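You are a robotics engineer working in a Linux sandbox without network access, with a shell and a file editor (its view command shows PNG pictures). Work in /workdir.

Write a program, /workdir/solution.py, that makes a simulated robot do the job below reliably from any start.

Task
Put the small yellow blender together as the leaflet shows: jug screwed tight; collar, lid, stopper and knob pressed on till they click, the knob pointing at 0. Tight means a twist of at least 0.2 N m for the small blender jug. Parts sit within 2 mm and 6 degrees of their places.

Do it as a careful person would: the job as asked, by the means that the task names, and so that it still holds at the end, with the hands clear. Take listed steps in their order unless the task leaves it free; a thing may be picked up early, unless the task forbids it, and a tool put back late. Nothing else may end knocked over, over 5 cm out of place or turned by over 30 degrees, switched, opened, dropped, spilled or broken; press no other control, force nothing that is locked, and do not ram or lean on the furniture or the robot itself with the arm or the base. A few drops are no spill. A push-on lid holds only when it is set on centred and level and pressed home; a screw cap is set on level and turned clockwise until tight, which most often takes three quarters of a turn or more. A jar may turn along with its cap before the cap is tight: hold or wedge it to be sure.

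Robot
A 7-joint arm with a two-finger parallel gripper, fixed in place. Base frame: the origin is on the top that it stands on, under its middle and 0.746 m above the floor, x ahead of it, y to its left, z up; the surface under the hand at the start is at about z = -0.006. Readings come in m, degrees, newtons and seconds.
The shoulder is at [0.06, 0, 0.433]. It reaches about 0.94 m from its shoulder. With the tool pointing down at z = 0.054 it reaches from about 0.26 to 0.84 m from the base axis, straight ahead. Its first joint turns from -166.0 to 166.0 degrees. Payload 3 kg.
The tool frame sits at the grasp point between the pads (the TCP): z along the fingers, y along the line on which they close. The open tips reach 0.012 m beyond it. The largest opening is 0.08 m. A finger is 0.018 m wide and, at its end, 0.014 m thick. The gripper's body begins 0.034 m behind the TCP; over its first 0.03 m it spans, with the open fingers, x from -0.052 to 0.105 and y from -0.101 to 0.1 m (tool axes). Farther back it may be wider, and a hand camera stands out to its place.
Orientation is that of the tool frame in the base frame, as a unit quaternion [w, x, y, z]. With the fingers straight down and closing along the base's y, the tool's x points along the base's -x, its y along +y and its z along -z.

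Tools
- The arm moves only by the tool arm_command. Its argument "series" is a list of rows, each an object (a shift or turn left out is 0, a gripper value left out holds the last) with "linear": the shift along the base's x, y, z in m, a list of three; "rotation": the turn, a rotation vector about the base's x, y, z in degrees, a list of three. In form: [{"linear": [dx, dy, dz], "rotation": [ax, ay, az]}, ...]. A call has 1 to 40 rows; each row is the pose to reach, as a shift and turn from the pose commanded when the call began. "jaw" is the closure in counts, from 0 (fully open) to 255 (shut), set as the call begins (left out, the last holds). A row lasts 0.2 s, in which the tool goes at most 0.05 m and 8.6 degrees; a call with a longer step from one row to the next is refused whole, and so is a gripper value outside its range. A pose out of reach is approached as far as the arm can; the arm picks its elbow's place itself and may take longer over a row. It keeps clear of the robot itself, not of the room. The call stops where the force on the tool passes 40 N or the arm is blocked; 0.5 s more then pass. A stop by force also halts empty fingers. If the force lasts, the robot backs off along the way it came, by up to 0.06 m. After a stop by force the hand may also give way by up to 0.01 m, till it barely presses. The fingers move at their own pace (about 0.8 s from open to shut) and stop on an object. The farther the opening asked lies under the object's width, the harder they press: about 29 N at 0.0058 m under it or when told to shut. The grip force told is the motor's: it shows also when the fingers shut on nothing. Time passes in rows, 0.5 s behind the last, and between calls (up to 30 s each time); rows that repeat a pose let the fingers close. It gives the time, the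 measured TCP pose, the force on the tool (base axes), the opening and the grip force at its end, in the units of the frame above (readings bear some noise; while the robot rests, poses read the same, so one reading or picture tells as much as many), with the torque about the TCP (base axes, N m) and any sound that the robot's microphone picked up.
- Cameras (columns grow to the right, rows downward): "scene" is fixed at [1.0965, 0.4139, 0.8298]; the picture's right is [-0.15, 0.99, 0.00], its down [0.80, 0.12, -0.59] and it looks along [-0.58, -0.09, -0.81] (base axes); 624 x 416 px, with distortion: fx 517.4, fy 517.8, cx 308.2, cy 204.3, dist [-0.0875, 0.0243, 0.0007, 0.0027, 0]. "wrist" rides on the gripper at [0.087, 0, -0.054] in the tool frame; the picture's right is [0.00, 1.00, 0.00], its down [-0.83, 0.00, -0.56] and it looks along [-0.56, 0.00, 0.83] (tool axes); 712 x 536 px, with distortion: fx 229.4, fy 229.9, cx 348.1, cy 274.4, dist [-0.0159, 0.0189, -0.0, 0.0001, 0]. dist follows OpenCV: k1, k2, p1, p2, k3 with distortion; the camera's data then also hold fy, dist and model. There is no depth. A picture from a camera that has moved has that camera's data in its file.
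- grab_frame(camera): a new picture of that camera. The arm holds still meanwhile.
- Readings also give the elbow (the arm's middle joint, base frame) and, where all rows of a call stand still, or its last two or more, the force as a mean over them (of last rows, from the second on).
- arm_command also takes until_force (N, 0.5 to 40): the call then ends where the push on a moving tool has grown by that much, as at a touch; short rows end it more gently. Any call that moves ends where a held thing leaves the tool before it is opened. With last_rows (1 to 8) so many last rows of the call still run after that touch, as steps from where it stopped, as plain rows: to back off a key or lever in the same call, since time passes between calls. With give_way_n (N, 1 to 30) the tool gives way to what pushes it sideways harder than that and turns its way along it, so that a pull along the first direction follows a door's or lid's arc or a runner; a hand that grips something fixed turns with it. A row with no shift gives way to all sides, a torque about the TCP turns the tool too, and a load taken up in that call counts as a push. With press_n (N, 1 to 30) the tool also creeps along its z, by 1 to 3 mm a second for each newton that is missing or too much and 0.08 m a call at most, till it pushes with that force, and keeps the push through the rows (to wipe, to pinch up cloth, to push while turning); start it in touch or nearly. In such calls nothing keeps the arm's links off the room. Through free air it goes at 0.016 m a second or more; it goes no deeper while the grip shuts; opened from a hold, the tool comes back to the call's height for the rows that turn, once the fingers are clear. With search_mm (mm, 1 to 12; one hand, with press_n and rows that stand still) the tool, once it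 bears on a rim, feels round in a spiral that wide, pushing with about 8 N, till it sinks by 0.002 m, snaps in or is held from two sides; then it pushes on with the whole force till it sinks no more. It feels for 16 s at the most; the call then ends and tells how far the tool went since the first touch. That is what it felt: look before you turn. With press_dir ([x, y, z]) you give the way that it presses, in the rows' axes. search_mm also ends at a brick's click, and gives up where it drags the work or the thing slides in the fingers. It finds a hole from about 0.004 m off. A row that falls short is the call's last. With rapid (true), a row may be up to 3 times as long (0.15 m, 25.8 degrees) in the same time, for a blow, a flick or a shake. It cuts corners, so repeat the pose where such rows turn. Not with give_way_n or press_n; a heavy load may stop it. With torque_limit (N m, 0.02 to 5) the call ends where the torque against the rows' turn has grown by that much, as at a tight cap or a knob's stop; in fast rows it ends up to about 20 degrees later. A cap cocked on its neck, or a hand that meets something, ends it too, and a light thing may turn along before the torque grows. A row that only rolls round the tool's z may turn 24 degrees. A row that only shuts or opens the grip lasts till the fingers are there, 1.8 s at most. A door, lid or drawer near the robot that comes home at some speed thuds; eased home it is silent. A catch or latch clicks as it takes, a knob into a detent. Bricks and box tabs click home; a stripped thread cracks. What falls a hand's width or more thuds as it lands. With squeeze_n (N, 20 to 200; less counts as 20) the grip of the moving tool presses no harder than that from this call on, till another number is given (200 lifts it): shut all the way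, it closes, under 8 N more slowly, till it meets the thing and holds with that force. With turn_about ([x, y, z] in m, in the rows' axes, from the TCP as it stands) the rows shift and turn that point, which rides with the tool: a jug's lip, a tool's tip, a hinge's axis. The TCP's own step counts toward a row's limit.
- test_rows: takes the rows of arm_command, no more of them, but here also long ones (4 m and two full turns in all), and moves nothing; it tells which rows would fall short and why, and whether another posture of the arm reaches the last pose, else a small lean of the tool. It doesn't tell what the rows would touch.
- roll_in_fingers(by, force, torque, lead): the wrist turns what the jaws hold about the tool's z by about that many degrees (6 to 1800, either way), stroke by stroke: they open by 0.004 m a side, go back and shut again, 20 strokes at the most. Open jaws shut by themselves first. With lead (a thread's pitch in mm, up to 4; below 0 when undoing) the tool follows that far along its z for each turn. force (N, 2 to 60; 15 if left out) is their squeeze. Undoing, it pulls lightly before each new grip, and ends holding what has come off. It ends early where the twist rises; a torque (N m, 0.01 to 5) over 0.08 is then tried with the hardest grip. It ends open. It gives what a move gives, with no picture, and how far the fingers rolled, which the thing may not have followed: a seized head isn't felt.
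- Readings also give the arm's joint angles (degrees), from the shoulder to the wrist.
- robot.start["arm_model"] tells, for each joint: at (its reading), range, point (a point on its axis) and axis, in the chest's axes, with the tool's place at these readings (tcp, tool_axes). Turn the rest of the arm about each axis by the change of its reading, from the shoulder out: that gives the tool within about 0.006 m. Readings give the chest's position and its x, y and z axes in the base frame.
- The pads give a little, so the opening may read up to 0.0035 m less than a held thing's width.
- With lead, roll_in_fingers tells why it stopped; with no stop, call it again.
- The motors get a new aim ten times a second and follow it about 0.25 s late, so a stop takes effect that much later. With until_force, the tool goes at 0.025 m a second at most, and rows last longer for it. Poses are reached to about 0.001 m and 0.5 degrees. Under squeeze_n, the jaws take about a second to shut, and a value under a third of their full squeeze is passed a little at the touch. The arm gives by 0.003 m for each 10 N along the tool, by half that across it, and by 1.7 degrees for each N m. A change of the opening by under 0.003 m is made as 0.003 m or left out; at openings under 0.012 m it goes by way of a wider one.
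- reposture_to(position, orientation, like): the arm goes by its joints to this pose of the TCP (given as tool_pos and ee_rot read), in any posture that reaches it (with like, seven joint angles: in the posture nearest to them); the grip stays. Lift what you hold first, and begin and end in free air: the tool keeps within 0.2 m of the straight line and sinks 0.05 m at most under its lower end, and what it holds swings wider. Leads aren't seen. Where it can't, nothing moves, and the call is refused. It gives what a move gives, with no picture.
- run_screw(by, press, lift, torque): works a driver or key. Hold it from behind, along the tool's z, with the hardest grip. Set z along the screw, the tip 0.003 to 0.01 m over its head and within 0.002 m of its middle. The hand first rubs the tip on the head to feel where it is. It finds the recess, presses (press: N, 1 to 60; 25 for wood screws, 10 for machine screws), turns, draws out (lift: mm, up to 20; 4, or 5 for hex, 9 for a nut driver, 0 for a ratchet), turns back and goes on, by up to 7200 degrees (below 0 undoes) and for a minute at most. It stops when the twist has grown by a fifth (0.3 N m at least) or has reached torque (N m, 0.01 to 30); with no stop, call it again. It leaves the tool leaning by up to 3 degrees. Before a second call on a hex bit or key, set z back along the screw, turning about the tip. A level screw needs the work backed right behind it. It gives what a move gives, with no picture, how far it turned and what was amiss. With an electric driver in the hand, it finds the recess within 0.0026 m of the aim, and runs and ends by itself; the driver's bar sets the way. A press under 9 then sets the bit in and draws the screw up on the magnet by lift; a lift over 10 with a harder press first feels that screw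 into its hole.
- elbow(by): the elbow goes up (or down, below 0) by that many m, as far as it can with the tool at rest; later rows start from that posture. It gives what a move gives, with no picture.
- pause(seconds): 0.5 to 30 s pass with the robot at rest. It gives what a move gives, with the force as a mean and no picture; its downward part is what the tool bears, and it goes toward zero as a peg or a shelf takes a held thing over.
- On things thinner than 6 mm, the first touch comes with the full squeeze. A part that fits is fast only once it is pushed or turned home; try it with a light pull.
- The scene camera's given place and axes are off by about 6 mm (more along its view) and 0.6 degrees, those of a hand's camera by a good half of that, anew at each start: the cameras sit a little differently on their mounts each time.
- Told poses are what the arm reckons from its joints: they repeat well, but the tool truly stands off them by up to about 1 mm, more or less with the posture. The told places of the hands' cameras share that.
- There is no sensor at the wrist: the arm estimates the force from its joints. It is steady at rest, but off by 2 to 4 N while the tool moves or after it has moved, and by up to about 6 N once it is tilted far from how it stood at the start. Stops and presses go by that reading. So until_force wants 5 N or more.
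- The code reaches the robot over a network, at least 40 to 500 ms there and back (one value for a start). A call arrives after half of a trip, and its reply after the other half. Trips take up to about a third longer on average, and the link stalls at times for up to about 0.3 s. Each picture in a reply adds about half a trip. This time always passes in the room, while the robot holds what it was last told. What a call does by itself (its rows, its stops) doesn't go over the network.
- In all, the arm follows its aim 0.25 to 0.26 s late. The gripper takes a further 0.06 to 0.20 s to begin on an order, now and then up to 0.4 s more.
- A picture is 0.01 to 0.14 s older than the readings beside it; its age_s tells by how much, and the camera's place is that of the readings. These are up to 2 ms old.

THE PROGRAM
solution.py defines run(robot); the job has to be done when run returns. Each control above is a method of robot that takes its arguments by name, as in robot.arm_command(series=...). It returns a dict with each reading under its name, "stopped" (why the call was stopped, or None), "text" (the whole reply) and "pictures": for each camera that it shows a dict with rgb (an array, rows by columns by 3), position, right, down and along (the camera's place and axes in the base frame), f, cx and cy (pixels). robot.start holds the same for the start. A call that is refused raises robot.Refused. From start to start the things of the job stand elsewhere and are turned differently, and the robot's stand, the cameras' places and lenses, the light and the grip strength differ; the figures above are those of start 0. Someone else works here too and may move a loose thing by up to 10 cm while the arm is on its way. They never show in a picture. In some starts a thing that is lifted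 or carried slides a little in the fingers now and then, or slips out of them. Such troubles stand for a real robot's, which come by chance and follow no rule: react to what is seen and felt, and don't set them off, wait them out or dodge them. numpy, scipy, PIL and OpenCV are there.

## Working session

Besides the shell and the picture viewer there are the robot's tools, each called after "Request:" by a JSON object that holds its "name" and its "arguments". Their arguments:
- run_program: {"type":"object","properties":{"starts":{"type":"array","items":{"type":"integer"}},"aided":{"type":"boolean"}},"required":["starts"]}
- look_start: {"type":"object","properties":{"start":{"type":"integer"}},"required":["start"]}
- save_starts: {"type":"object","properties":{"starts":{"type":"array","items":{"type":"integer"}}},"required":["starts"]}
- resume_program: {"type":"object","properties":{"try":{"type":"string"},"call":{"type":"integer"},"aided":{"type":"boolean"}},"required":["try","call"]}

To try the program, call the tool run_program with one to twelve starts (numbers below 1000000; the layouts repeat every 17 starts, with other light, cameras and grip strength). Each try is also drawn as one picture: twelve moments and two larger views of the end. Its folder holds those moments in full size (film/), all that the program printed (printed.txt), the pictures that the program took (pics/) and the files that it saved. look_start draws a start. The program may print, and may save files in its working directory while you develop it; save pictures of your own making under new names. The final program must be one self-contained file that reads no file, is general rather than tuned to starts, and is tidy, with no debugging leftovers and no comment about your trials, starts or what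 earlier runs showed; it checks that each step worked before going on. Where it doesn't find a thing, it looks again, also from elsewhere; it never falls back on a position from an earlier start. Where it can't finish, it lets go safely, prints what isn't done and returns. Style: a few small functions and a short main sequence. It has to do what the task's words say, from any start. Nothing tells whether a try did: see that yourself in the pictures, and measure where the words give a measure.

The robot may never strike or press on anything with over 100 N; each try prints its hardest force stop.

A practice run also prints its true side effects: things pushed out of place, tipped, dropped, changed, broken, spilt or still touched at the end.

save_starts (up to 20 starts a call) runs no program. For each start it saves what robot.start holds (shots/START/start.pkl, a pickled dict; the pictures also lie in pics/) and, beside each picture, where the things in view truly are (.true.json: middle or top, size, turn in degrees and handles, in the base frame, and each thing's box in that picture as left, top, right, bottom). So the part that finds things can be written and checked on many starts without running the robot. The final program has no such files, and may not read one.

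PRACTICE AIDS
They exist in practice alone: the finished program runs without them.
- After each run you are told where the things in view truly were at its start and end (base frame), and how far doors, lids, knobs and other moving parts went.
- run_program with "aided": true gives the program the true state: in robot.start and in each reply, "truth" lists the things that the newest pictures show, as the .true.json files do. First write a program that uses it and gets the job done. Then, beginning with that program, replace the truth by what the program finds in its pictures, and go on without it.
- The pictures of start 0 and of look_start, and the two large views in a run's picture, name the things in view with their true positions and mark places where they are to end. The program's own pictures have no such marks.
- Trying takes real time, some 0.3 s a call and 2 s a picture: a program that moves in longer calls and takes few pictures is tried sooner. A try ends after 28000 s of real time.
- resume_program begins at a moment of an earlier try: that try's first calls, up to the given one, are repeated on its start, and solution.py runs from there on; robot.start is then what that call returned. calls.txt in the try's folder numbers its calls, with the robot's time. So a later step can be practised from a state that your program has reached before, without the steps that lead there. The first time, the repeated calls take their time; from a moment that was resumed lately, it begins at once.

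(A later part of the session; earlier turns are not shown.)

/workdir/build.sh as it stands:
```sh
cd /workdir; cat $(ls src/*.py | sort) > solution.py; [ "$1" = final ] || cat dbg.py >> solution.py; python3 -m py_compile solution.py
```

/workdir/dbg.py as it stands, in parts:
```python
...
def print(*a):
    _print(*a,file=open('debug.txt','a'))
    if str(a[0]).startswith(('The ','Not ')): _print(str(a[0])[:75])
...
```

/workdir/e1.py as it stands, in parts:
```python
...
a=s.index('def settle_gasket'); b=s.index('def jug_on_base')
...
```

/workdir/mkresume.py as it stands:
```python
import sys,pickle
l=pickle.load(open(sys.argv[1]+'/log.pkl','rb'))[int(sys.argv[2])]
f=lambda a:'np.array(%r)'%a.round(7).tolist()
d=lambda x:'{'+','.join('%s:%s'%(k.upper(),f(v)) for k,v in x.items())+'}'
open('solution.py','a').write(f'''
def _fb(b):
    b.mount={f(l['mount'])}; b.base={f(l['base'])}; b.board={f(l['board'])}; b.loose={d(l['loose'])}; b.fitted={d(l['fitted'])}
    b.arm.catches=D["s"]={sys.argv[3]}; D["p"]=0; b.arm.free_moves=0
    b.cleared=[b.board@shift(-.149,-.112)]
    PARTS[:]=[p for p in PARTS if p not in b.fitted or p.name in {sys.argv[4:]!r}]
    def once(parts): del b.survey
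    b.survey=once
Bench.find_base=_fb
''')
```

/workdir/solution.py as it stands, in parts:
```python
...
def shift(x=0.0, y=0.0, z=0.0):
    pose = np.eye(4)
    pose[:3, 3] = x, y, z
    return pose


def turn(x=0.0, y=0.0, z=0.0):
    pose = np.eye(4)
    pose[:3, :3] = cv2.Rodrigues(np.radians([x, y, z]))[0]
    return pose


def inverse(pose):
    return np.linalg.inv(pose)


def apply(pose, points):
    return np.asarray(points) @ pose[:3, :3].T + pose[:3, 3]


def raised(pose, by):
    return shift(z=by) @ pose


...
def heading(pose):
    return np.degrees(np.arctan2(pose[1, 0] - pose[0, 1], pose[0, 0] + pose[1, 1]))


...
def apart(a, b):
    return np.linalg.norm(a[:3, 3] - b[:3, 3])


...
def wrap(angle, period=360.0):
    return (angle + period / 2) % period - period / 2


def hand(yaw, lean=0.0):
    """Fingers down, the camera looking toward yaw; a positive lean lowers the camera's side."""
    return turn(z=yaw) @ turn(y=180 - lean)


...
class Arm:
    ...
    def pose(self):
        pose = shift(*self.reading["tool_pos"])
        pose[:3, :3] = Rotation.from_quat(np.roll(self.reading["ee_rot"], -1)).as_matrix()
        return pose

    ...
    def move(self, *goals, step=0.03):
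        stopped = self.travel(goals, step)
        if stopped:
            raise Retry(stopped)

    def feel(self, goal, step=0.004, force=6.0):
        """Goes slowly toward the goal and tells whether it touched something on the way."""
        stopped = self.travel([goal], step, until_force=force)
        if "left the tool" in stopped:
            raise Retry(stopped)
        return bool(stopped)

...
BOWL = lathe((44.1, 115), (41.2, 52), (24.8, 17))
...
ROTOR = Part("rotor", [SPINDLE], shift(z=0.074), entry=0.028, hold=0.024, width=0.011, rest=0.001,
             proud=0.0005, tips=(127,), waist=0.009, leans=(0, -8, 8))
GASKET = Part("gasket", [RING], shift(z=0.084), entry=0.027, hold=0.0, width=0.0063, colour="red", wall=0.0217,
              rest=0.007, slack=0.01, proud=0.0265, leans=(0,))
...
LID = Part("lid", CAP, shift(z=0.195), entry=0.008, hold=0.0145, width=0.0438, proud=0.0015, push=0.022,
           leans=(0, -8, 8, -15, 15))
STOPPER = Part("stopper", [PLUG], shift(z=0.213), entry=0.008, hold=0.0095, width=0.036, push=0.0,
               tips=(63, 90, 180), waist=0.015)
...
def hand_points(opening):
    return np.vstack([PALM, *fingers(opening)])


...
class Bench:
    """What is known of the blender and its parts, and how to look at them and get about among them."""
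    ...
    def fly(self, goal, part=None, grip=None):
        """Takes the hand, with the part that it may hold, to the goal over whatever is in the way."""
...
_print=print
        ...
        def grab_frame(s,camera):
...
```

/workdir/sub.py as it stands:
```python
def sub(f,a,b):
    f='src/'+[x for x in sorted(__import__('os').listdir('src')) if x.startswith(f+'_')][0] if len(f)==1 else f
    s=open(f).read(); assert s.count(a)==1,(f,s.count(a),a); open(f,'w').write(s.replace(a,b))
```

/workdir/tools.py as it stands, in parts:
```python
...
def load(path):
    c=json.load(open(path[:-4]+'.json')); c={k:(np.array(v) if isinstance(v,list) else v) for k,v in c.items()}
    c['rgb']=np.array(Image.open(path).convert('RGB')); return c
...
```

```bash
cd /workdir && grep -B14 -A12 HARD runs/074_start129/debug.txt | sed 's/  */ /g' | cut -c1-130; echo ----; grep -A22 'LID' runs/074_start125/debug.txt | grep -v press| sed 's/  */ /g' | cut -c1-110 | head -22; echo ----; sed -n '/GASKET/,/JUG/p' runs/074_start135/debug.txt | sed 's/  */ /g' | cut -c1-90
```

```text
 touch h 106.7 short 4.8 [-0.04 -0.12]
 in hand [-0.08 -0.65 -0.59] [0. 0. 0.05] 0.0578
 touch h 99.8 short 6.1 [-0.6 0.18]
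 touch h 116.4 short 6.2 [1.79 1.32]
 press 7 h 116.2 [-0.2 -1.5 7. ] 
 heard snap t 134.7 rows 5 ['press_n']
 press 11 h 115.1 [-2.1 -0.9 11.6] 
 inspect 0.59 [-0.07 0.24 0.74] base [-0.16 -0.09 0.05]
 spot [143 #16] rotor 0.98 [-250.46 -109.87 0. ] 0
[153 #17] ROTOR yaw 5 lean 0 open 0.0109 F 30 dz -0.2
 in hand [-0.11 -0.29 -0.56] [ 0. 0. -0.24] 0.0109
 touch h 110.5 short 5.2 [ 0.08 -0.1 ]
 inspect 0.65 [ 0.43 0.16 -0.58] base [-0. -0.19 0.05]
 spot [179 #20] gasket 0.97 [-199.75 10.17 7. ] 0
 HARD stopped in row 8: the force on the tool passed its limit at 40 N (the readings are from after the stop); the commanded p 187
 touch h 19.5 short 0.5 [-0.51 -0.16]
[189 #21] GASKET yaw -6 lean 0 open 0.0065 F 30 dz -0.2
 in hand [ 0.03 -1.42 -0.02] [0. 0. 0.] 0.0065
 touch h 123.0 short 3.6 [ 0.22 -0.29]
 inspect 0.70 [ 0.52 0.15 -1.75] base [-0.06 -0.15 0.06]
 inspect 0.71 [ 0.49 0.16 -2.14] base [-0.18 -0.32 0.06]
 spot [211 #25] jug 0.90 [190.21 4.85 0. ] 0
[228 #26] JUG yaw 6 lean 2 open 0.0034 F 30 dz 1.0
 in hand [-0.29 -0.37 0.09] [-0.38 -0.28 -0.6 ] 0.0034
 touch h 197.2 short 5.4 [-0.4 0.17]
 jug on base [ 0. -0. 6.47 179.93] base [-0.27 -0.58 -0.12]
 rim 0.0507 [-0.3, 4.2, 1.4] 199
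----
[656 #45] LID yaw 0 lean 0 open 0.0344 F 6 dz 0.2
 heard thud t 660.5 rows 29 []
The lid: stopped in row 13: the held thing left the tool; the commanded pose is now the measured one
 spot [664 #46] lid 0.97 [183.4 -11.65 0. ] 0
[673 #47] LID yaw 0 lean 0 open 0.0344 F 5 dz 0.1
 in hand [-0.15 -0.33 0.13] [ 0. 0. -1.] 0.0344
 touch h 223.6 short 4.6 [ 0.48 -0.16]
 touch h 233.7 short 4.3 [1.23 0.75]
 inspect 0.94 [ 0.03 4.52 -0.62] base [-0.2 -3.99 -0.18]
 spot [713 #50] stopper 0.93 [ 249.7 -125.59 0. ] 0
[723 #51] STOPPER yaw 2 lean 0 open 0.0355 F 42 dz 0.1
 in hand [-0.06 0.3 -0.26] [ 0. -0. 0.03] 0.0355
 touch h 235.5 short 3.8 [-0.09 0.17]
 touch h 248.1 short 3.6 [0.92 0.42]
 inspect 1.00 [ 0.12 4.69 -6.15] base [ 0.01 -4.2 -0.13]
 spot [768 #55] knob 0.69 [ 132.89 -142.78 0. ] 0
 spot [771 #56] knob 0.84 [ 133.25 -142.57 0. ] 0
----
[220 #23] GASKET yaw 4 lean 0 open 0.0062 F 42 dz -0.1
The gasket: stopped in row 7: the held thing left the tool; the commanded pose is now the 
 spot [227 #24] gasket 0.96 [-148.99 9.37 0. ] 0
[237 #25] GASKET yaw 3 lean 0 open 0.0062 F 42 dz -6.4
 in hand [-0.02 0.51 -1.67] [-0.24 8.06 0.27] 0.0062
 touch h 122.5 short 6.2 [ 0.24 -0.16]
 inspect 0.45 [ 0.12 -0.79 0.6 ] base [-0.05 0.18 0.07]
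 inspect 0.49 [ 1.26 0.01 -1.37] base [ 0.01 -0.03 -0.02]
 touch h 108.4 short 6.1 [0.39 0.19]
 inspect 0.50 [0.33 0.17 0.99] base [ 0.06 0.13 -0.02]
 touch h 108.4 short 6.1 [0.85 0.33]
 inspect 0.51 [ 0.18 -0.42 0.03] base [0.14 0.15 0.05]
 touch h 107.8 short 5.5 [0.52 0.76]
 inspect 0.45 [0.93 0.01 0.9 ] base [0. 0.09 0.08]
 inspect 0.54 [ 1.2 -0.27 -0.79] base [-0.1 0.31 0.05]
 touch h 108.3 short 6.0 [0.29 0.3 ]
 inspect 0.52 [0.71 0.15 0.99] base [0.03 0.06 0.04]
 touch h 108.0 short 5.7 [0.74 0.3 ]
 inspect 0.54 [ 0.62 -0.47 0.1 ] base [0.09 0.25 0.06]
 inspect 0.49 [ 1.14 -0.26 -0.53] base [0.05 0.16 0.07]
 spot [381 #36] jug 0.94 [190.34 4.68 0. ] 0
[395 #37] JUG yaw 3 lean 2 open 0.0042 F 42 dz 0.4
```

```bash
cd /workdir && sed -n '/stroke 5/,/LID/p' runs/074_start125/debug.txt | sed 's/  */ /g' | cut -c1-120; sed -n '/GASKET/,/JUG/p' runs/074_start125/debug.txt | sed 's/  */ /g;s/base.*//' | cut -c1-60 | tr '\n' ';'; echo; grep -n -B3 -A3 '187' runs/074_start129/calls.txt | head -12; for d in runs/074*; do echo -n "${d#*start} $(sed -n '/GASKET/,/JUG/p' $d/debug.txt | grep inspect | awk '{printf $2" "}') |"; grep stroke $d/debug.txt | tail -1 | sed 's/  */ /g' | rev | cut -c1-60 | rev; done
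```

```text
 stroke 542 [0.25 0.39 0.44 0.49 0.49 0.52 0.54 0.57 0.56 0.53 0.58 1.03] [-0.6 -0.1 9.7]
 jug on base [ 0. 0. -0.07 0.76] base [-0.04 0.32 0.09]
 inspect 0.89 [-0.24 4.42 -1.34] base [ 0.06 -4.05 -0.35]
 spot [626 #42] lid 0.89 [320.04 -20.8 0. ] 0
 spot [647 #44] lid 0.88 [267.11 -16.51 0. ] 0
[656 #45] LID yaw 0 lean 0 open 0.0344 F 6 dz 0.2
[223 #24] GASKET yaw 0 lean 0 open 0.0061 F 42 dz -0.3; in hand [ 0.04 -0.1 0.01] [-0. -0. 0.] 0.0061; touch h 121.6 short 3.4 [ 0.47 -0.39]; inspect 0.69 [ 0.44 -0.54 -1.53] ; inspect 0.68 [ 0.41 -0.52 -1.57] ; spot [245 #28] jug 0.38 [94.95 80.43 0. ] 0; spot [280 #29] jug 0.25 [-265.08 80.92 0. ] 0; spot [313 #30] jug 0.78 [185.84 -45.18 13.33] 67; spot [347 #31] jug 0.65 [184.97 -40.78 15.52] 70; spot [383 #32] jug 0.59 [175.61 -45.12 27.63] 85; spot [417 #33] jug 0.71 [177.48 -42.33 23.44] 74; spot [449 #34] jug 0.71 [177.54 -42.11 23.55] 74; touch h 102.5 short 5.2 [ 0.01 -0.12]; spot [504 #35] jug 0.94 [-142.84 -103.65 0. ] 0;[519 #36] JUG yaw 19 lean 2 open 0.0047 F 42 dz 0.1;
79-79 183.9 s arm_command
80-80 184.0 s grab_frame
81-81 185.1 s arm_command
82:82 187.3 s arm_command
83-83 188.3 s arm_command
84-84 189.4 s arm_command
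85-85 190.8 s arm_command
--
184-184 402.5 s arm_command
185-185 404.1 s arm_command
186-186 405.4 s arm_command
187:187 407.4 s arm_command
124 0.67 0.70  |125 0.69 0.68  |126 0.65 0.69  |127 0.67 0.66  |128 0.69 0.70  |129 0.70 0.71  |130 0.67 0.68  |131 0.67 0.68  |132 0.75 0.75  |133 0.69 0.68  |134 0.67 0.71  |135 0.45 0.49 0.50 0.51 0.45 0.54 0.52 0.54 0.49  |bash: rev: command not found
bash: rev: command not found
bash: rev: command not found
bash: rev: command not found
bash: rev: command not found
bash: rev: command not found
bash: rev: command not found
bash: rev: command not found
bash: rev: command not found
bash: rev: command not found
bash: rev: command not found
bash: rev: command not found
bash: rev: command not found
bash: rev: command not found
bash: rev: command not found
bash: rev: command not found
bash: rev: command not found
bash: rev: command not found
bash: rev: command not found
bash: rev: command not found
bash: rev: command not found
bash: rev: command not found
bash: rev: command not found
bash: rev: command not found
```

```bash
cd /workdir && python3 - <<'E'
from PIL import Image
import glob
fs=sorted(glob.glob('runs/074_start125/film/*'))[:6]
print([f.split('/')[-1] for f in fs])
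ims=[Image.open(f).convert('RGB') for f in fs]
w,h=ims[0].size; s=420/w
o=Image.new('RGB',(1260,2*int(h*s)))
for i,m in enumerate(ims): o.paste(m.resize((420,int(h*s))),(420*(i%3),int(h*s)*(i//3)))
o.save('v.png')
E
head -12 runs/074_start125/debug.txt | sed 's/  */ /g' | cut -c1-90; grep heard runs/074_start125/debug.txt | head -4
```

```text
['00_0s.png', '01_24s.png', '02_58s.png', '03_103s.png', '04_141s.png', '05_179s.png']
 spot [124 #14] collar 0.87 [-150.67 -109.86 0. ] 0
[136 #15] COLLAR yaw 4 lean 0 open 0.0578 F 42 dz 0.5
 in hand [ 0.02 0.49 -0.45] [-0. -0. 0.22] 0.0578
 touch h 106.4 short 4.6 [0.27 0.26]
 in hand [ 0.03 0.39 -0.3 ] [-0. -0. 0.08] 0.0578
 touch h 98.7 short 4.8 [-0.6 0.17]
 touch h 114.8 short 4.6 [1.42 0.9 ]
 press 7 h 114.6 [0.5 0.9 6.9] 
 press 11 h 114.5 [ 0.4 1.5 11.4] 
 heard snap t 169.3 rows 5 ['press_n']
 press 15 h 113.9 [ 0.4 0.4 15.3] 
 inspect 0.55 [-0.22 0.44 -0.53] base [-0.17 0.17 0.01]
    heard snap t 169.3 rows 5 ['press_n']
    heard pop t 562.0 rows 22 ['torque_limit']
    heard snap t 567.7 rows 2 ['jaw']
    heard thud t 660.5 rows 29 []
```

View /workdir/v.png

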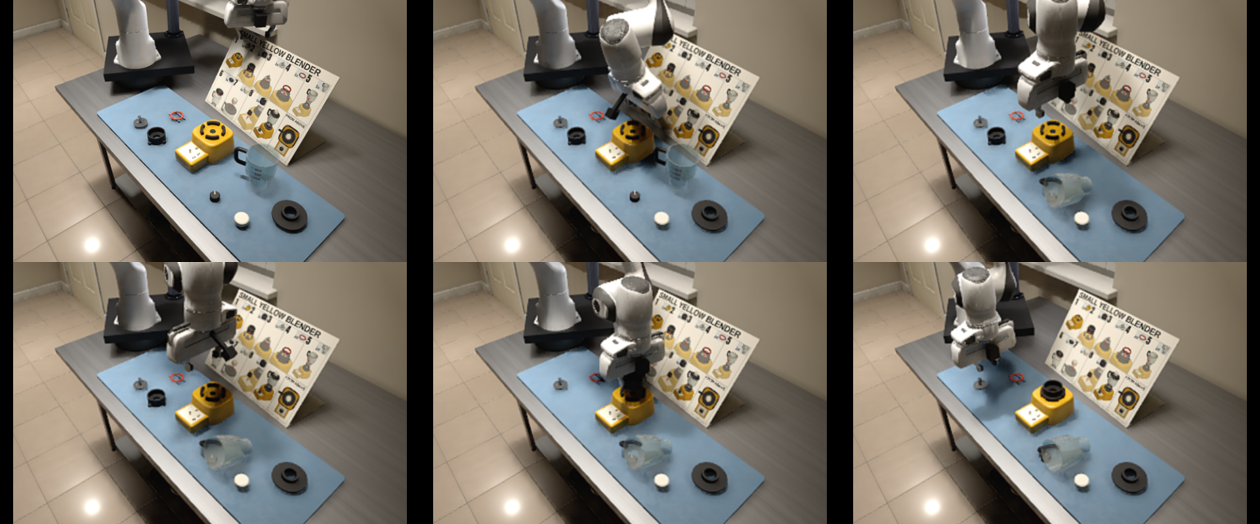

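```bash
cd /workdir && sed -n 1,24p runs/074_start125/calls.txt | tr '\n' ';' | sed 's/arm_command/a/g;s/grab_frame/G/g'; python3 - <<'E'
from PIL import Image
import glob,pickle,numpy as np
fs=sorted(glob.glob('runs/074_start125/pics/*wrist.png'))[:10]
print([f.split('/')[-1][:3] for f in fs])
ims=[Image.open(f).convert('RGB') for f in fs[2:10]]
o=Image.new('RGB',(1280,480))
for i,m in enumerate(ims): o.paste(m.resize((320,240)),(320*(i%4),240*(i//4)))
o.save('v.png')
l=pickle.load(open('runs/074_start125/log.pkl','rb'))
B=l[12]['base']
for e in l[:10]: print((np.linalg.inv(B)@e['tool'])[:3,3].round(3),end=' ')
E
```

```text
1 1.4 s a;2 1.4 s G;3 6.4 s a;4 6.5 s G;5 15.4 s a;6 16.8 s a;7 16.9 s G;8 19.1 s a;9 19.2 s G;10 23.8 s a;11 23.9 s G;12 29.5 s a;13 30.7 s a;14 30.8 s G;15 34.2 s a;16 34.3 s G;17 38.9 s a;18 39.0 s G;19 48.9 s a;20 49.0 s G;21 57.7 s a;22 57.8 s G;23 66.8 s a;24 66.8 s G;['000', '004', '009', '011', '014', '018', '020', '023', '026', '029']
[ 0.041 -0.051  0.242] [-0.092  0.004  0.186] [-0.002  0.003  0.147] [-0.002  0.033  0.146] [ 0.003 -0.026  0.146] [0.068 0.003 0.157] [ 0.217 -0.05   0.226] [-0.143 -0.05   0.226] [ 0.057 -0.05   0.226] [ 0.    -0.033  0.226] 
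```

View /workdir/v.png

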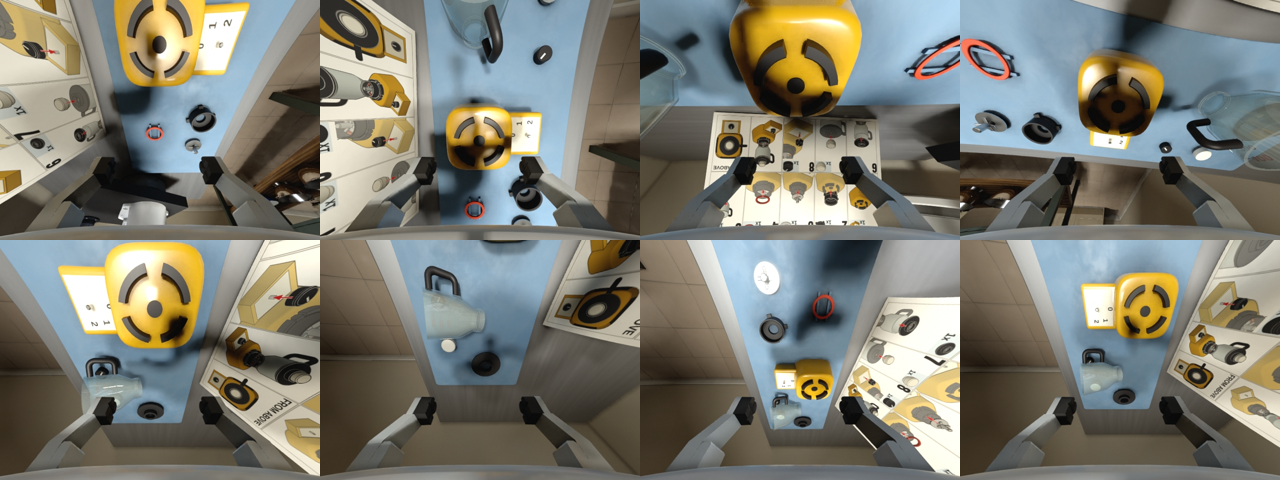

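```bash
cd /workdir && bash build.sh; python3 mkresume.py runs/074_start125 3 0; cat >> solution.py <<'E'
def run(robot):
    b=Bench(robot); _fb(b); a=b.arm; mv=a.move
    def slow(*goals,step=0):
        goals=list(goals)
        for i in range(0,len(goals),3):
            mv(*goals[i:i+3],step=step)
            t=[t for t in robot.grab_frame(camera='scene')['truth'] if t['name'].endswith('jug')]
            P=apply(inverse(b.base)@a.pose,hand_points(.08)); near=P[P[:,0]>.09]
            _print(round(wrap(heading(a.pose@hand(0))-heading(b.base))),len(near) and round(near[:,2].min(),3),t and (t[0]['centre'],t[0]['tilt']))
    a.move=slow
    for yaw,lean,height,ahead in((-80,0,.15,.03),(0,0,.16,.07)):
        b.fly(b.base@turn(z=yaw)@shift(ahead,0,height)@hand(0,lean))
E
```

```text
(no output)
```

Request:
{"name": "resume_program", "arguments": {"try": "074_start125", "call": 11, "aided": true}}

```text
start 125: the program ran to its end; ended at 44 s after 28 calls; force stops 0; side effects: none; picture: runs/075_start125/film.png
truly, at the start (base frame, m): yellow motor base middle [0.53, 0.189, 0.049], turned 30.0 degrees; steel rotor middle [0.354, -0.007, 0.026], turned 30.0 degrees; rubber gasket middle [0.337, 0.122, 0.016], turned 30.0 degrees; screw collar middle [0.441, 0.043, 0.022], turned 42.0 degrees; small blender jug middle [0.664, 0.298, 0.065], turned 50.0 degrees; small jug lid middle [0.802, 0.357, 0.02], turned 30.0 degrees; white stopper middle [0.794, 0.232, 0.019], turned 30.0 degrees; speed knob middle [0.708, 0.181, 0.016], turned 80.0 degrees; small blender leaflet middle [0.395, 0.418, 0.13], turned 26.0 degrees; blue drying board middle [0.54, 0.171, 0.007], turned 30.0 degrees
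truly, at the end (base frame, m): yellow motor base middle [0.53, 0.189, 0.049], turned 30.0 degrees; steel rotor middle [0.354, -0.007, 0.026], turned 30.0 degrees; rubber gasket middle [0.337, 0.122, 0.016], turned 30.0 degrees; screw collar middle [0.441, 0.043, 0.022], turned 42.0 degrees; small blender jug middle [0.698, 0.212, 0.044], turned 30.0 degrees; small jug lid middle [0.802, 0.357, 0.02], turned 30.0 degrees; white stopper middle [0.794, 0.232, 0.019], turned 30.0 degrees; speed knob middle [0.712, 0.173, 0.016], turned 83.0 degrees; blue drying board middle [0.54, 0.171, 0.007], turned 30.0 degrees; small blender leaflet middle [0.395, 0.418, 0.13], turned 26.0 degrees
76 0.178 ([0.664, 0.298, 0.065], 0)
55 0.192 ([0.664, 0.298, 0.065], 0)
33 0 ([0.664, 0.298, 0.065], 0)
12 0 ([0.664, 0.298, 0.065], 0)
-9 0 ([0.664, 0.298, 0.065], 0)
-30 0 ([0.664, 0.298, 0.065], 0)
-52 0.185 ([0.664, 0.298, 0.065], 0)
-73 0.185 ([0.664, 0.298, 0.065], 0)
-80 0.184 ([0.664, 0.298, 0.065], 0)
-65 0.184 ([0.664, 0.298, 0.065], 0)
-44 0.184 ([0.664, 0.298, 0.065], 0)
-22 0.184 ([0.664, 0.298, 0.065], 0)
0 0.194 ([0.688, 0.215, 0.044], 67)
0 0.194 ([0.698, 0.212, 0.044], 68)
```

```bash
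cd /workdir && cat > e.py <<'E'
from sub import sub
sub('d','''(-64, 0, 56)), [BOWL])''','''(-64, 0, 56)),
                [BOWL])''')
sub('f','''        self.arm.move(*[raised(pose, lift) for pose, lift in zip(way, ramps.max(1))], goal, step=0.02 if part else 0.035)
''','''        way = [raised(pose, lift) for pose, lift in zip(way, ramps.max(1))]
        self.arm.move(*way, goal, step=0.02 if part else 0.035)
''')
sub('g','''            if taking + setting < least:
                choice, least = (grip, seat), taking + setting
''','''            turning = abs(wrap(heading(seat))) / 60 * (part in (ROTOR, GASKET, LID, STOPPER))
            if taking + setting + turning < least:
                choice, least = (grip, seat), taking + setting + turning
''')
sub('g','''    if arm.feel(tool):
        if apart(arm.pose, tool) > 0.002:''','''    if arm.feel(raised(tool, 0.003)) or arm.feel(tool, 0.001):
        if apart(arm.pose, tool) > 0.002:''')
sub('g','''    except (GiveUp, Retry) as trouble:
        print(f"Not done''','''    except Exception as trouble:
        print(f"Not done''')
E
python3 e.py; bash build.sh final; awk 'length>120{print FILENAME":"FNR": "$0}' solution.py; grep -n '#' solution.py | grep -v -- '------' | cut -c1-130 | grep -v '^4[6-9][0-9]:'; grep -n 'print\|open(\|truth\|DBG' solution.py; python3 - <<'E'
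import re
s=open('solution.py').read()
print(len(s.splitlines()), 'lines; triple blanks', len(re.findall(r'\n\n\n\n',s)), 'single blank before section', re.findall(r'[^\n]\n\n# -+ (.*)',s), repr(s[-30:]))
E
```

```text
95:GIVE = 0.0003       # m per N along the tool
96:PAD_GIVE = 0.00008  # m per N of grip force
936:LEAD = 0.004   # of the jug's thread
937:STIFF = 0.5    # N m as read
938:TIGHT = 0.7    # N m as read, which leaves room for the reading's error
1360:            print(f"The {part.name}: {trouble}")
1386:        print(f"Not done: {', '.join(part.name for part in left)} ({trouble})")
1387 lines; triple blanks 0 single blank before section [] 'ouble})")\n    withdraw(bench)\n'
```

Request:
{"name": "run_program", "arguments": {"starts": [136,137,138,139,140,141,142,143,144,145,146,147]}}

```text
start 136: the program ran to its end; ended at 533 s after 254 calls; force stops 0; side effects: none; picture: runs/076_start136/film.png
truly, at the start (base frame, m): yellow motor base middle [0.469, 0.314, 0.046], turned 44.0 degrees; steel rotor middle [0.346, 0.082, 0.024], turned 44.0 degrees; rubber gasket middle [0.298, 0.202, 0.014], turned 44.0 degrees; screw collar middle [0.418, 0.151, 0.02], turned 56.0 degrees; small blender jug middle [0.572, 0.452, 0.062], turned 64.0 degrees; small jug lid middle [0.691, 0.544, 0.018], turned 44.0 degrees; white stopper middle [0.715, 0.42, 0.016], turned 44.0 degrees; speed knob middle [0.643, 0.35, 0.013], turned 94.0 degrees; small blender leaflet middle [0.351, 0.554, 0.127], turned 47.0 degrees
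truly, at the end (base frame, m): yellow motor base middle [0.467, 0.312, 0.046], turned 42.0 degrees; steel rotor middle [0.447, 0.334, 0.097], turned 85.0 degrees; rubber gasket middle [0.448, 0.334, 0.091], turned 85.0 degrees; screw collar middle [0.448, 0.334, 0.092], turned 40.0 degrees; small blender jug middle [0.433, 0.319, 0.15], turned 45.0 degrees; small jug lid middle [0.448, 0.334, 0.213], turned 98.0 degrees; white stopper middle [0.448, 0.334, 0.229], turned 91.0 degrees; speed knob middle [0.507, 0.268, 0.054], turned 42.0 degrees; blue drying board middle [0.483, 0.299, 0.004], turned 44.0 degrees; small blender leaflet middle [0.351, 0.554, 0.127], turned 47.0 degrees

start 137: the program ran to its end; ended at 730 s after 317 calls; force stops 0; side effects: none; picture: runs/076_start137/film.png
truly, at the start (base frame, m): yellow motor base middle [0.457, 0.33, 0.042], turned 46.0 degrees; steel rotor middle [0.34, 0.095, 0.019], turned 46.0 degrees; rubber gasket middle [0.289, 0.215, 0.009], turned 46.0 degrees; screw collar middle [0.41, 0.166, 0.015], turned 58.0 degrees; small blender jug middle [0.557, 0.471, 0.058], turned 66.0 degrees; small jug lid middle [0.674, 0.565, 0.013], turned 46.0 degrees; white stopper middle [0.7, 0.442, 0.012], turned 46.0 degrees; speed knob middle [0.63, 0.37, 0.009], turned 96.0 degrees; blue drying board middle [0.472, 0.316, 0.0], turned 46.0 degrees
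truly, at the end (base frame, m): yellow motor base middle [0.457, 0.33, 0.042], turned 45.0 degrees; steel rotor middle [0.435, 0.351, 0.092], turned 88.0 degrees; rubber gasket middle [0.436, 0.35, 0.086], turned 88.0 degrees; screw collar middle [0.436, 0.35, 0.087], turned 43.0 degrees; small blender jug middle [0.421, 0.337, 0.146], turned 43.0 degrees; small jug lid middle [0.436, 0.35, 0.208], turned 92.0 degrees; white stopper middle [0.436, 0.35, 0.224], turned 88.0 degrees; speed knob middle [0.499, 0.287, 0.049], turned 46.0 degrees; blue drying board middle [0.472, 0.316, 0.0], turned 46.0 degrees

start 138: the program ran to its end; ended at 581 s after 269 calls; force stops 0; side effects: none; picture: runs/076_start138/film.png
truly, at the start (base frame, m): yellow motor base middle [0.545, 0.206, 0.044], turned 31.0 degrees; steel rotor middle [0.373, 0.008, 0.022], turned 31.0 degrees; rubber gasket middle [0.354, 0.136, 0.011], turned 31.0 degrees; screw collar middle [0.458, 0.059, 0.018], turned 43.0 degrees; small blender jug middle [0.678, 0.317, 0.06], turned 51.0 degrees; small jug lid middle [0.815, 0.378, 0.016], turned 31.0 degrees; white stopper middle [0.809, 0.252, 0.014], turned 31.0 degrees; speed knob middle [0.723, 0.201, 0.011], turned 81.0 degrees; small blender leaflet middle [0.455, 0.517, 0.125], turned 44.0 degrees; blue drying board middle [0.556, 0.188, 0.002], turned 31.0 degrees
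truly, at the end (base frame, m): yellow motor base middle [0.544, 0.204, 0.044], turned 29.0 degrees; steel rotor middle [0.529, 0.229, 0.095], turned 59.0 degrees; rubber gasket middle [0.53, 0.229, 0.088], turned 60.0 degrees; screw collar middle [0.529, 0.229, 0.09], turned 27.0 degrees; small blender jug middle [0.511, 0.22, 0.148], turned 29.0 degrees; small jug lid middle [0.529, 0.229, 0.211], turned 60.0 degrees; white stopper middle [0.529, 0.229, 0.226], turned 61.0 degrees; speed knob middle [0.573, 0.152, 0.052], turned 27.0 degrees; blue drying board middle [0.556, 0.188, 0.002], turned 31.0 degrees
The stopper: it has been moved

start 139: the program ran to its end; ended at 574 s after 264 calls; force stops 0; side effects: none; picture: runs/076_start139/film.png
truly, at the start (base frame, m): yellow motor base middle [0.478, 0.31, 0.048], turned 40.0 degrees; steel rotor middle [0.339, 0.087, 0.026], turned 40.0 degrees; rubber gasket middle [0.3, 0.211, 0.016], turned 40.0 degrees; screw collar middle [0.415, 0.151, 0.022], turned 52.0 degrees; small blender jug middle [0.591, 0.441, 0.064], turned 60.0 degrees; small jug lid middle [0.717, 0.523, 0.02], turned 40.0 degrees; white stopper middle [0.731, 0.398, 0.018], turned 40.0 degrees; speed knob middle [0.654, 0.333, 0.015], turned 90.0 degrees; small blender leaflet middle [0.264, 0.499, 0.13], turned 35.0 degrees; blue drying board middle [0.491, 0.294, 0.006], turned 40.0 degrees
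truly, at the end (base frame, m): yellow motor base middle [0.478, 0.31, 0.048], turned 40.0 degrees; steel rotor middle [0.458, 0.332, 0.099], turned 79.0 degrees; rubber gasket middle [0.458, 0.331, 0.093], turned 77.0 degrees; screw collar middle [0.459, 0.332, 0.094], turned 38.0 degrees; small blender jug middle [0.443, 0.319, 0.152], turned 38.0 degrees; small jug lid middle [0.459, 0.332, 0.215], turned 86.0 degrees; white stopper middle [0.459, 0.332, 0.231], turned 83.0 degrees; speed knob middle [0.516, 0.264, 0.056], turned 39.0 degrees; blue drying board middle [0.491, 0.294, 0.006], turned 40.0 degrees; small blender leaflet middle [0.264, 0.499, 0.13], turned 35.0 degrees

start 140: the program ran to its end; ended at 551 s after 278 calls; force stops 0; side effects: none; picture: runs/076_start140/film.png
truly, at the start (base frame, m): yellow motor base middle [0.46, 0.324, 0.042], turned 42.0 degrees; steel rotor middle [0.33, 0.095, 0.019], turned 42.0 degrees; rubber gasket middle [0.286, 0.218, 0.009], turned 42.0 degrees; screw collar middle [0.404, 0.163, 0.015], turned 54.0 degrees; small blender jug middle [0.567, 0.459, 0.058], turned 62.0 degrees; small jug lid middle [0.69, 0.547, 0.013], turned 42.0 degrees; white stopper middle [0.709, 0.422, 0.012], turned 42.0 degrees; speed knob middle [0.635, 0.354, 0.009], turned 92.0 degrees
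truly, at the end (base frame, m): yellow motor base middle [0.458, 0.321, 0.042], turned 40.0 degrees; steel rotor middle [0.439, 0.344, 0.092], turned 80.0 degrees; rubber gasket middle [0.44, 0.343, 0.086], turned 82.0 degrees; screw collar middle [0.44, 0.343, 0.087], turned 38.0 degrees; small blender jug middle [0.424, 0.33, 0.145], turned 41.0 degrees; small jug lid middle [0.44, 0.343, 0.208], turned 86.0 degrees; white stopper middle [0.44, 0.343, 0.224], turned 83.0 degrees; speed knob middle [0.497, 0.275, 0.049], turned 40.0 degrees; blue drying board middle [0.474, 0.308, 0.0], turned 42.0 degrees

start 141: the program ran to its end; ended at 625 s after 293 calls; force stops 0; side effects: none; picture: runs/076_start141/film.png
truly, at the start (base frame, m): yellow motor base middle [0.436, 0.35, 0.044], turned 46.0 degrees; steel rotor middle [0.32, 0.114, 0.022], turned 46.0 degrees; rubber gasket middle [0.269, 0.234, 0.011], turned 46.0 degrees; screw collar middle [0.39, 0.186, 0.018], turned 58.0 degrees; small blender jug middle [0.535, 0.492, 0.06], turned 66.0 degrees; small jug lid middle [0.651, 0.587, 0.016], turned 46.0 degrees; white stopper middle [0.678, 0.464, 0.014], turned 46.0 degrees; speed knob middle [0.609, 0.392, 0.011], turned 96.0 degrees; blue drying board middle [0.451, 0.336, 0.002], turned 46.0 degrees; small blender leaflet middle [0.207, 0.547, 0.125], turned 59.0 degrees
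truly, at the end (base frame, m): yellow motor base middle [0.436, 0.35, 0.044], turned 46.0 degrees; steel rotor middle [0.415, 0.37, 0.095], turned 90.0 degrees; rubber gasket middle [0.416, 0.37, 0.088], turned 90.0 degrees; screw collar middle [0.415, 0.37, 0.09], turned 44.0 degrees; small blender jug middle [0.401, 0.355, 0.148], turned 48.0 degrees; small jug lid middle [0.415, 0.37, 0.211], turned 101.0 degrees; white stopper middle [0.415, 0.37, 0.226], turned 92.0 degrees; speed knob middle [0.479, 0.308, 0.052], turned 45.0 degrees; blue drying board middle [0.451, 0.336, 0.002], turned 46.0 degrees
The knob: it has been moved

start 142: the program ran to its end; ended at 639 s after 277 calls; force stops 0; side effects: none; picture: runs/076_start142/film.png
truly, at the start (base frame, m): yellow motor base middle [0.53, 0.189, 0.042], turned 30.0 degrees; steel rotor middle [0.354, -0.007, 0.019], turned 30.0 degrees; rubber gasket middle [0.337, 0.122, 0.009], turned 30.0 degrees; screw collar middle [0.441, 0.044, 0.015], turned 42.0 degrees; small blender jug middle [0.664, 0.298, 0.058], turned 50.0 degrees; small jug lid middle [0.802, 0.358, 0.013], turned 30.0 degrees; white stopper middle [0.794, 0.232, 0.012], turned 30.0 degrees; speed knob middle [0.708, 0.181, 0.009], turned 80.0 degrees; small blender leaflet middle [0.395, 0.418, 0.123], turned 26.0 degrees; blue drying board middle [0.54, 0.171, 0.0], turned 30.0 degrees
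truly, at the end (base frame, m): yellow motor base middle [0.529, 0.188, 0.042], turned 29.0 degrees; steel rotor middle [0.515, 0.213, 0.092], turned 59.0 degrees; rubber gasket middle [0.516, 0.213, 0.086], turned 57.0 degrees; screw collar middle [0.515, 0.213, 0.087], turned 28.0 degrees; small blender jug middle [0.497, 0.204, 0.146], turned 28.0 degrees; small jug lid middle [0.515, 0.213, 0.208], turned 60.0 degrees; white stopper middle [0.515, 0.213, 0.224], turned 55.0 degrees; speed knob middle [0.558, 0.136, 0.049], turned 31.0 degrees; blue drying board middle [0.54, 0.171, 0.0], turned 30.0 degrees; small blender leaflet middle [0.395, 0.418, 0.123], turned 26.0 degrees

start 143: the program ran to its end; ended at 533 s after 256 calls; force stops 0; side effects: none; picture: runs/076_start143/film.png
truly, at the start (base frame, m): yellow motor base middle [0.44, -0.34, 0.049], turned -31.0 degrees; steel rotor middle [0.184, -0.283, 0.027], turned -31.0 degrees; rubber gasket middle [0.288, -0.205, 0.016], turned -31.0 degrees; screw collar middle [0.27, -0.334, 0.023], turned -19.0 degrees; small blender jug middle [0.601, -0.404, 0.065], turned -11.0 degrees; small jug lid middle [0.72, -0.496, 0.021], turned -31.0 degrees; white stopper middle [0.607, -0.55, 0.019], turned -31.0 degrees; speed knob middle [0.521, -0.499, 0.016], turned 19.0 degrees; blue drying board middle [0.43, -0.358, 0.007], turned -31.0 degrees
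truly, at the end (base frame, m): yellow motor base middle [0.44, -0.339, 0.049], turned -31.0 degrees; steel rotor middle [0.455, -0.314, 0.1], turned -65.0 degrees; rubber gasket middle [0.454, -0.315, 0.093], turned -63.0 degrees; screw collar middle [0.455, -0.314, 0.095], turned -33.0 degrees; small blender jug middle [0.438, -0.303, 0.153], turned -34.0 degrees; small jug lid middle [0.455, -0.314, 0.216], turned -62.0 degrees; white stopper middle [0.455, -0.314, 0.231], turned -62.0 degrees; speed knob middle [0.409, -0.39, 0.057], turned -32.0 degrees; blue drying board middle [0.43, -0.358, 0.007], turned -31.0 degrees; small blender leaflet middle [0.557, -0.075, 0.13], turned -43.0 degrees

start 144: the program ran to its end; ended at 264 s after 76 calls; force stops 0; side effects: none; picture: runs/076_start144/film.png
truly, at the start (base frame, m): yellow motor base middle [0.433, 0.366, 0.049], turned 49.0 degrees; steel rotor middle [0.329, 0.125, 0.027], turned 49.0 degrees; rubber gasket middle [0.272, 0.242, 0.016], turned 49.0 degrees; screw collar middle [0.395, 0.2, 0.023], turned 61.0 degrees; small blender jug middle [0.525, 0.512, 0.065], turned 69.0 degrees; small jug lid middle [0.637, 0.612, 0.021], turned 49.0 degrees; white stopper middle [0.67, 0.491, 0.019], turned 49.0 degrees; speed knob middle [0.604, 0.415, 0.016], turned 99.0 degrees; blue drying board middle [0.449, 0.352, 0.007], turned 49.0 degrees
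truly, at the end (base frame, m): yellow motor base middle [0.433, 0.366, 0.049], turned 49.0 degrees; steel rotor middle [0.329, 0.125, 0.027], turned 49.0 degrees; rubber gasket middle [0.272, 0.242, 0.016], turned 49.0 degrees; screw collar middle [0.395, 0.2, 0.023], turned 61.0 degrees; small blender jug middle [0.525, 0.512, 0.065], turned 69.0 degrees; small jug lid middle [0.637, 0.612, 0.021], turned 49.0 degrees; white stopper middle [0.67, 0.491, 0.019], turned 49.0 degrees; speed knob middle [0.604, 0.415, 0.016], turned 99.0 degrees; blue drying board middle [0.449, 0.352, 0.007], turned 49.0 degrees; small blender leaflet middle [0.199, 0.585, 0.13], turned 58.0 degrees
Not done: collar, rotor, gasket, jug, lid, stopper, knob (the collar is not to be seen)

start 145: the program ran to its end; ended at 507 s after 269 calls; force stops 0; side effects: none; picture: runs/076_start145/film.png
truly, at the start (base frame, m): yellow motor base middle [0.416, 0.386, 0.05], turned 53.0 degrees; steel rotor middle [0.329, 0.138, 0.028], turned 53.0 degrees; rubber gasket middle [0.264, 0.251, 0.018], turned 53.0 degrees; screw collar middle [0.39, 0.218, 0.024], turned 65.0 degrees; small blender jug middle [0.499, 0.538, 0.066], turned 73.0 degrees; small jug lid middle [0.604, 0.646, 0.022], turned 53.0 degrees; white stopper middle [0.644, 0.527, 0.02], turned 53.0 degrees; speed knob middle [0.584, 0.447, 0.017], turned 103.0 degrees
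truly, at the end (base frame, m): yellow motor base middle [0.417, 0.386, 0.05], turned 53.0 degrees; steel rotor middle [0.393, 0.404, 0.101], turned 123.0 degrees; rubber gasket middle [0.394, 0.403, 0.095], turned 104.0 degrees; screw collar middle [0.394, 0.404, 0.096], turned 51.0 degrees; small blender jug middle [0.381, 0.388, 0.154], turned 51.0 degrees; small jug lid middle [0.394, 0.404, 0.218], turned 109.0 degrees; white stopper middle [0.394, 0.403, 0.234], turned 98.0 degrees; speed knob middle [0.464, 0.35, 0.058], turned 52.0 degrees; blue drying board middle [0.433, 0.373, 0.008], turned 53.0 degrees; small blender leaflet middle [0.215, 0.583, 0.132], turned 57.0 degrees
The rotor: stopped in row 13: the held thing left the tool; the commanded pose is now the measured one

start 146: the program ran to its end; ended at 615 s after 283 calls; force stops 0; side effects: none; picture: runs/076_start146/film.png
truly, at the start (base frame, m): yellow motor base middle [0.497, 0.294, 0.049], turned 39.0 degrees; steel rotor middle [0.353, 0.075, 0.026], turned 39.0 degrees; rubber gasket middle [0.317, 0.199, 0.016], turned 39.0 degrees; screw collar middle [0.431, 0.137, 0.022], turned 51.0 degrees; small blender jug middle [0.613, 0.422, 0.065], turned 59.0 degrees; small jug lid middle [0.741, 0.502, 0.02], turned 39.0 degrees; white stopper middle [0.752, 0.377, 0.019], turned 39.0 degrees; speed knob middle [0.674, 0.314, 0.016], turned 89.0 degrees; blue drying board middle [0.51, 0.278, 0.007], turned 39.0 degrees
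truly, at the end (base frame, m): yellow motor base middle [0.496, 0.294, 0.049], turned 38.0 degrees; steel rotor middle [0.478, 0.318, 0.099], turned 76.0 degrees; rubber gasket middle [0.479, 0.317, 0.093], turned 77.0 degrees; screw collar middle [0.478, 0.317, 0.094], turned 36.0 degrees; small blender jug middle [0.462, 0.304, 0.153], turned 38.0 degrees; small jug lid middle [0.478, 0.317, 0.215], turned 89.0 degrees; white stopper middle [0.478, 0.317, 0.231], turned 74.0 degrees; speed knob middle [0.533, 0.247, 0.056], turned 36.0 degrees; blue drying board middle [0.51, 0.278, 0.007], turned 39.0 degrees

start 147: the program ran to its end; ended at 528 s after 275 calls; force stops 0; side effects: none; picture: runs/076_start147/film.png
truly, at the start (base frame, m): yellow motor base middle [0.532, 0.242, 0.051], turned 29.0 degrees; steel rotor middle [0.354, 0.048, 0.028], turned 29.0 degrees; rubber gasket middle [0.339, 0.177, 0.018], turned 29.0 degrees; screw collar middle [0.441, 0.097, 0.024], turned 41.0 degrees; small blender jug middle [0.668, 0.349, 0.067], turned 49.0 degrees; small jug lid middle [0.807, 0.406, 0.022], turned 29.0 degrees; white stopper middle [0.797, 0.281, 0.021], turned 29.0 degrees; speed knob middle [0.71, 0.232, 0.018], turned 79.0 degrees; small blender leaflet middle [0.382, 0.466, 0.132], turned 32.0 degrees
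truly, at the end (base frame, m): yellow motor base middle [0.532, 0.241, 0.051], turned 28.0 degrees; steel rotor middle [0.519, 0.266, 0.101], turned 55.0 degrees; rubber gasket middle [0.519, 0.267, 0.095], turned 57.0 degrees; screw collar middle [0.518, 0.267, 0.096], turned 26.0 degrees; small blender jug middle [0.5, 0.256, 0.155], turned 30.0 degrees; small jug lid middle [0.518, 0.267, 0.217], turned 78.0 degrees; white stopper middle [0.518, 0.267, 0.233], turned 59.0 degrees; speed knob middle [0.56, 0.188, 0.058], turned 30.0 degrees; blue drying board middle [0.543, 0.223, 0.009], turned 29.0 degrees; small blender leaflet middle [0.382, 0.466, 0.132], turned 32.0 degrees
The lid: stopped in row 9: the held thing left the tool; the commanded pose is now the measured one
```

```bash
cd /workdir && python3 - <<'E'
from PIL import Image
import glob
fs=sorted(glob.glob('runs/076_start144/pics/*.png'))
print([f.split('/')[-1][:5] for f in fs])
fs=[f for f in fs if 'wrist' in f]
ims=[Image.open(fs[i]).convert('RGB') for i in (1,4,8,9)]
o=Image.new('RGB',(1068,804))
for i,m in enumerate(ims): o.paste(m.resize((534,402)),(534*(i%2),402*(i//2)))
o.save('v.png')
E
cat data.py | head -40
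```

```text
['000_s', '000_w', '002_s', '004_w', '008_w', '010_w', '013_w', '017_w', '020_w', '022_w', '025_w', '028_w', '031_w', '035_w', '039_w', '042_w', '045_w', '048_w', '051_w', '054_w', '057_w', '061_w', '065_w', '068_w', '070_w', '073_w', '076_w', '078_w', '081_w', '083_w', '087_w', '091_w', '093_w', '096_w', '098_w']
import glob,pickle,numpy as np,sys,time
from tools import load,montage,above,look_at
for f in sorted(glob.glob('src/[a-z]_*.py')): exec(compile(open(f).read(),f,'exec'))
np.set_printoptions(precision=2,suppress=True,linewidth=220)
MID=dict(base=(0,-.029,.0415),collar=(0,0,.015),rotor=(0,0,.018),gasket=(0,0,.0018),jug=(-.0195,0,.0575),lid=(0,0,.013),stopper=(0,0,.0115),knob=(0,0,.0085))
def true_pose(t,n): return shift(*t['centre'])@turn(z=t['yaw'])@shift(*(-np.array(MID[n])))
def run_log(d):
    L=pickle.load(open(d+'/log.pkl','rb')); F=sorted(glob.glob(d+'/pics/*_wrist.png'))[1:]
    for l,f in zip(L,F): l['file']=f
    return L
def draw(v,shape,pose,size=110,zoom=3,gamma=.6):
    p,n=v.outline(shape,pose); u=v.project(apply(pose,p)); m=v.project(apply(pose,np.vstack([*shape.bodies,*shape.marks]))); m=(m.min(0)+m.max(0))/2
    M=np.array([[zoom,0,zoom*(size/2-m[0])],[0,zoom,zoom*(size/2-m[1])]]); im=cv2.warpAffine((255*(v.lens['rgb']/255.)**gamma).astype(np.uint8),M,(int(size*zoom),)*2,flags=cv2.INTER_CUBIC)
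    if len(u):
        c=v.edges(u,n,1.25)[1]
        for q,w in zip(u@M[:,:2].T+M[:,2],c): cv2.circle(im,(int(q[0]*4),int(q[1]*4)),4,(0,255,0) if w>.5 else (255,0,255),-1,cv2.LINE_AA,2)
    return im
def draw(v,shape,pose,size=110,zoom=3,gamma=.6):
    p,n=v.outline(shape,pose); u=v.project(apply(pose,p)); m=v.project(apply(pose,np.vstack([b for f in shape for b in f.bodies]))); m=np.clip(m,0,[712,536])
    if size is None: size=1.25*np.ptp(m,axis=0).max(); zoom=zoom/size
    m=(m.min(0)+m.max(0))/2
    M=np.array([[zoom,0,zoom*(size/2-m[0])],[0,zoom,zoom*(size/2-m[1])]]); im=cv2.warpAffine((255*(v.lens['rgb']/255.)**gamma).astype(np.uint8),M,(int(round(size*zoom)),)*2,flags=cv2.INTER_CUBIC)
    if len(u):
        c=v.edges(u,n,1.25)[1]
        for q,w in zip(u@M[:,:2].T+M[:,2],c): cv2.circle(im,(int(q[0]*4),int(q[1]*4)),4,(0,255,0) if w>.5 else (255,0,255),-1,cv2.LINE_AA,2)
    return im
RUNS=['runs/015_start%d'%i for i in(1,2,4,5,6,7,9,12)]+['runs/014_start11']
def view_of(l,mount=np.eye(4),extra=()): return View(load(l['file']),mount,[apply(l['tool'],b) for b in fingers(l['opening'])]+list(extra),.72)
def six(d): return np.r_[d[:3,3]*1e3,turn_between(np.eye(4),d)]
PN={p.name:p for p in PARTS}
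def lview(l): return view_of(l,l['mount'])
def lbench(l):
    b=Bench.__new__(Bench); b.barred=[]; b.base=l['base']; b.board=l['board']; b.mount=l['mount']; b.loose={PN[k]:v for k,v in l['loose'].items()}; b.fitted={PN[k]:v for k,v in l['fitted'].items()}; return b
```

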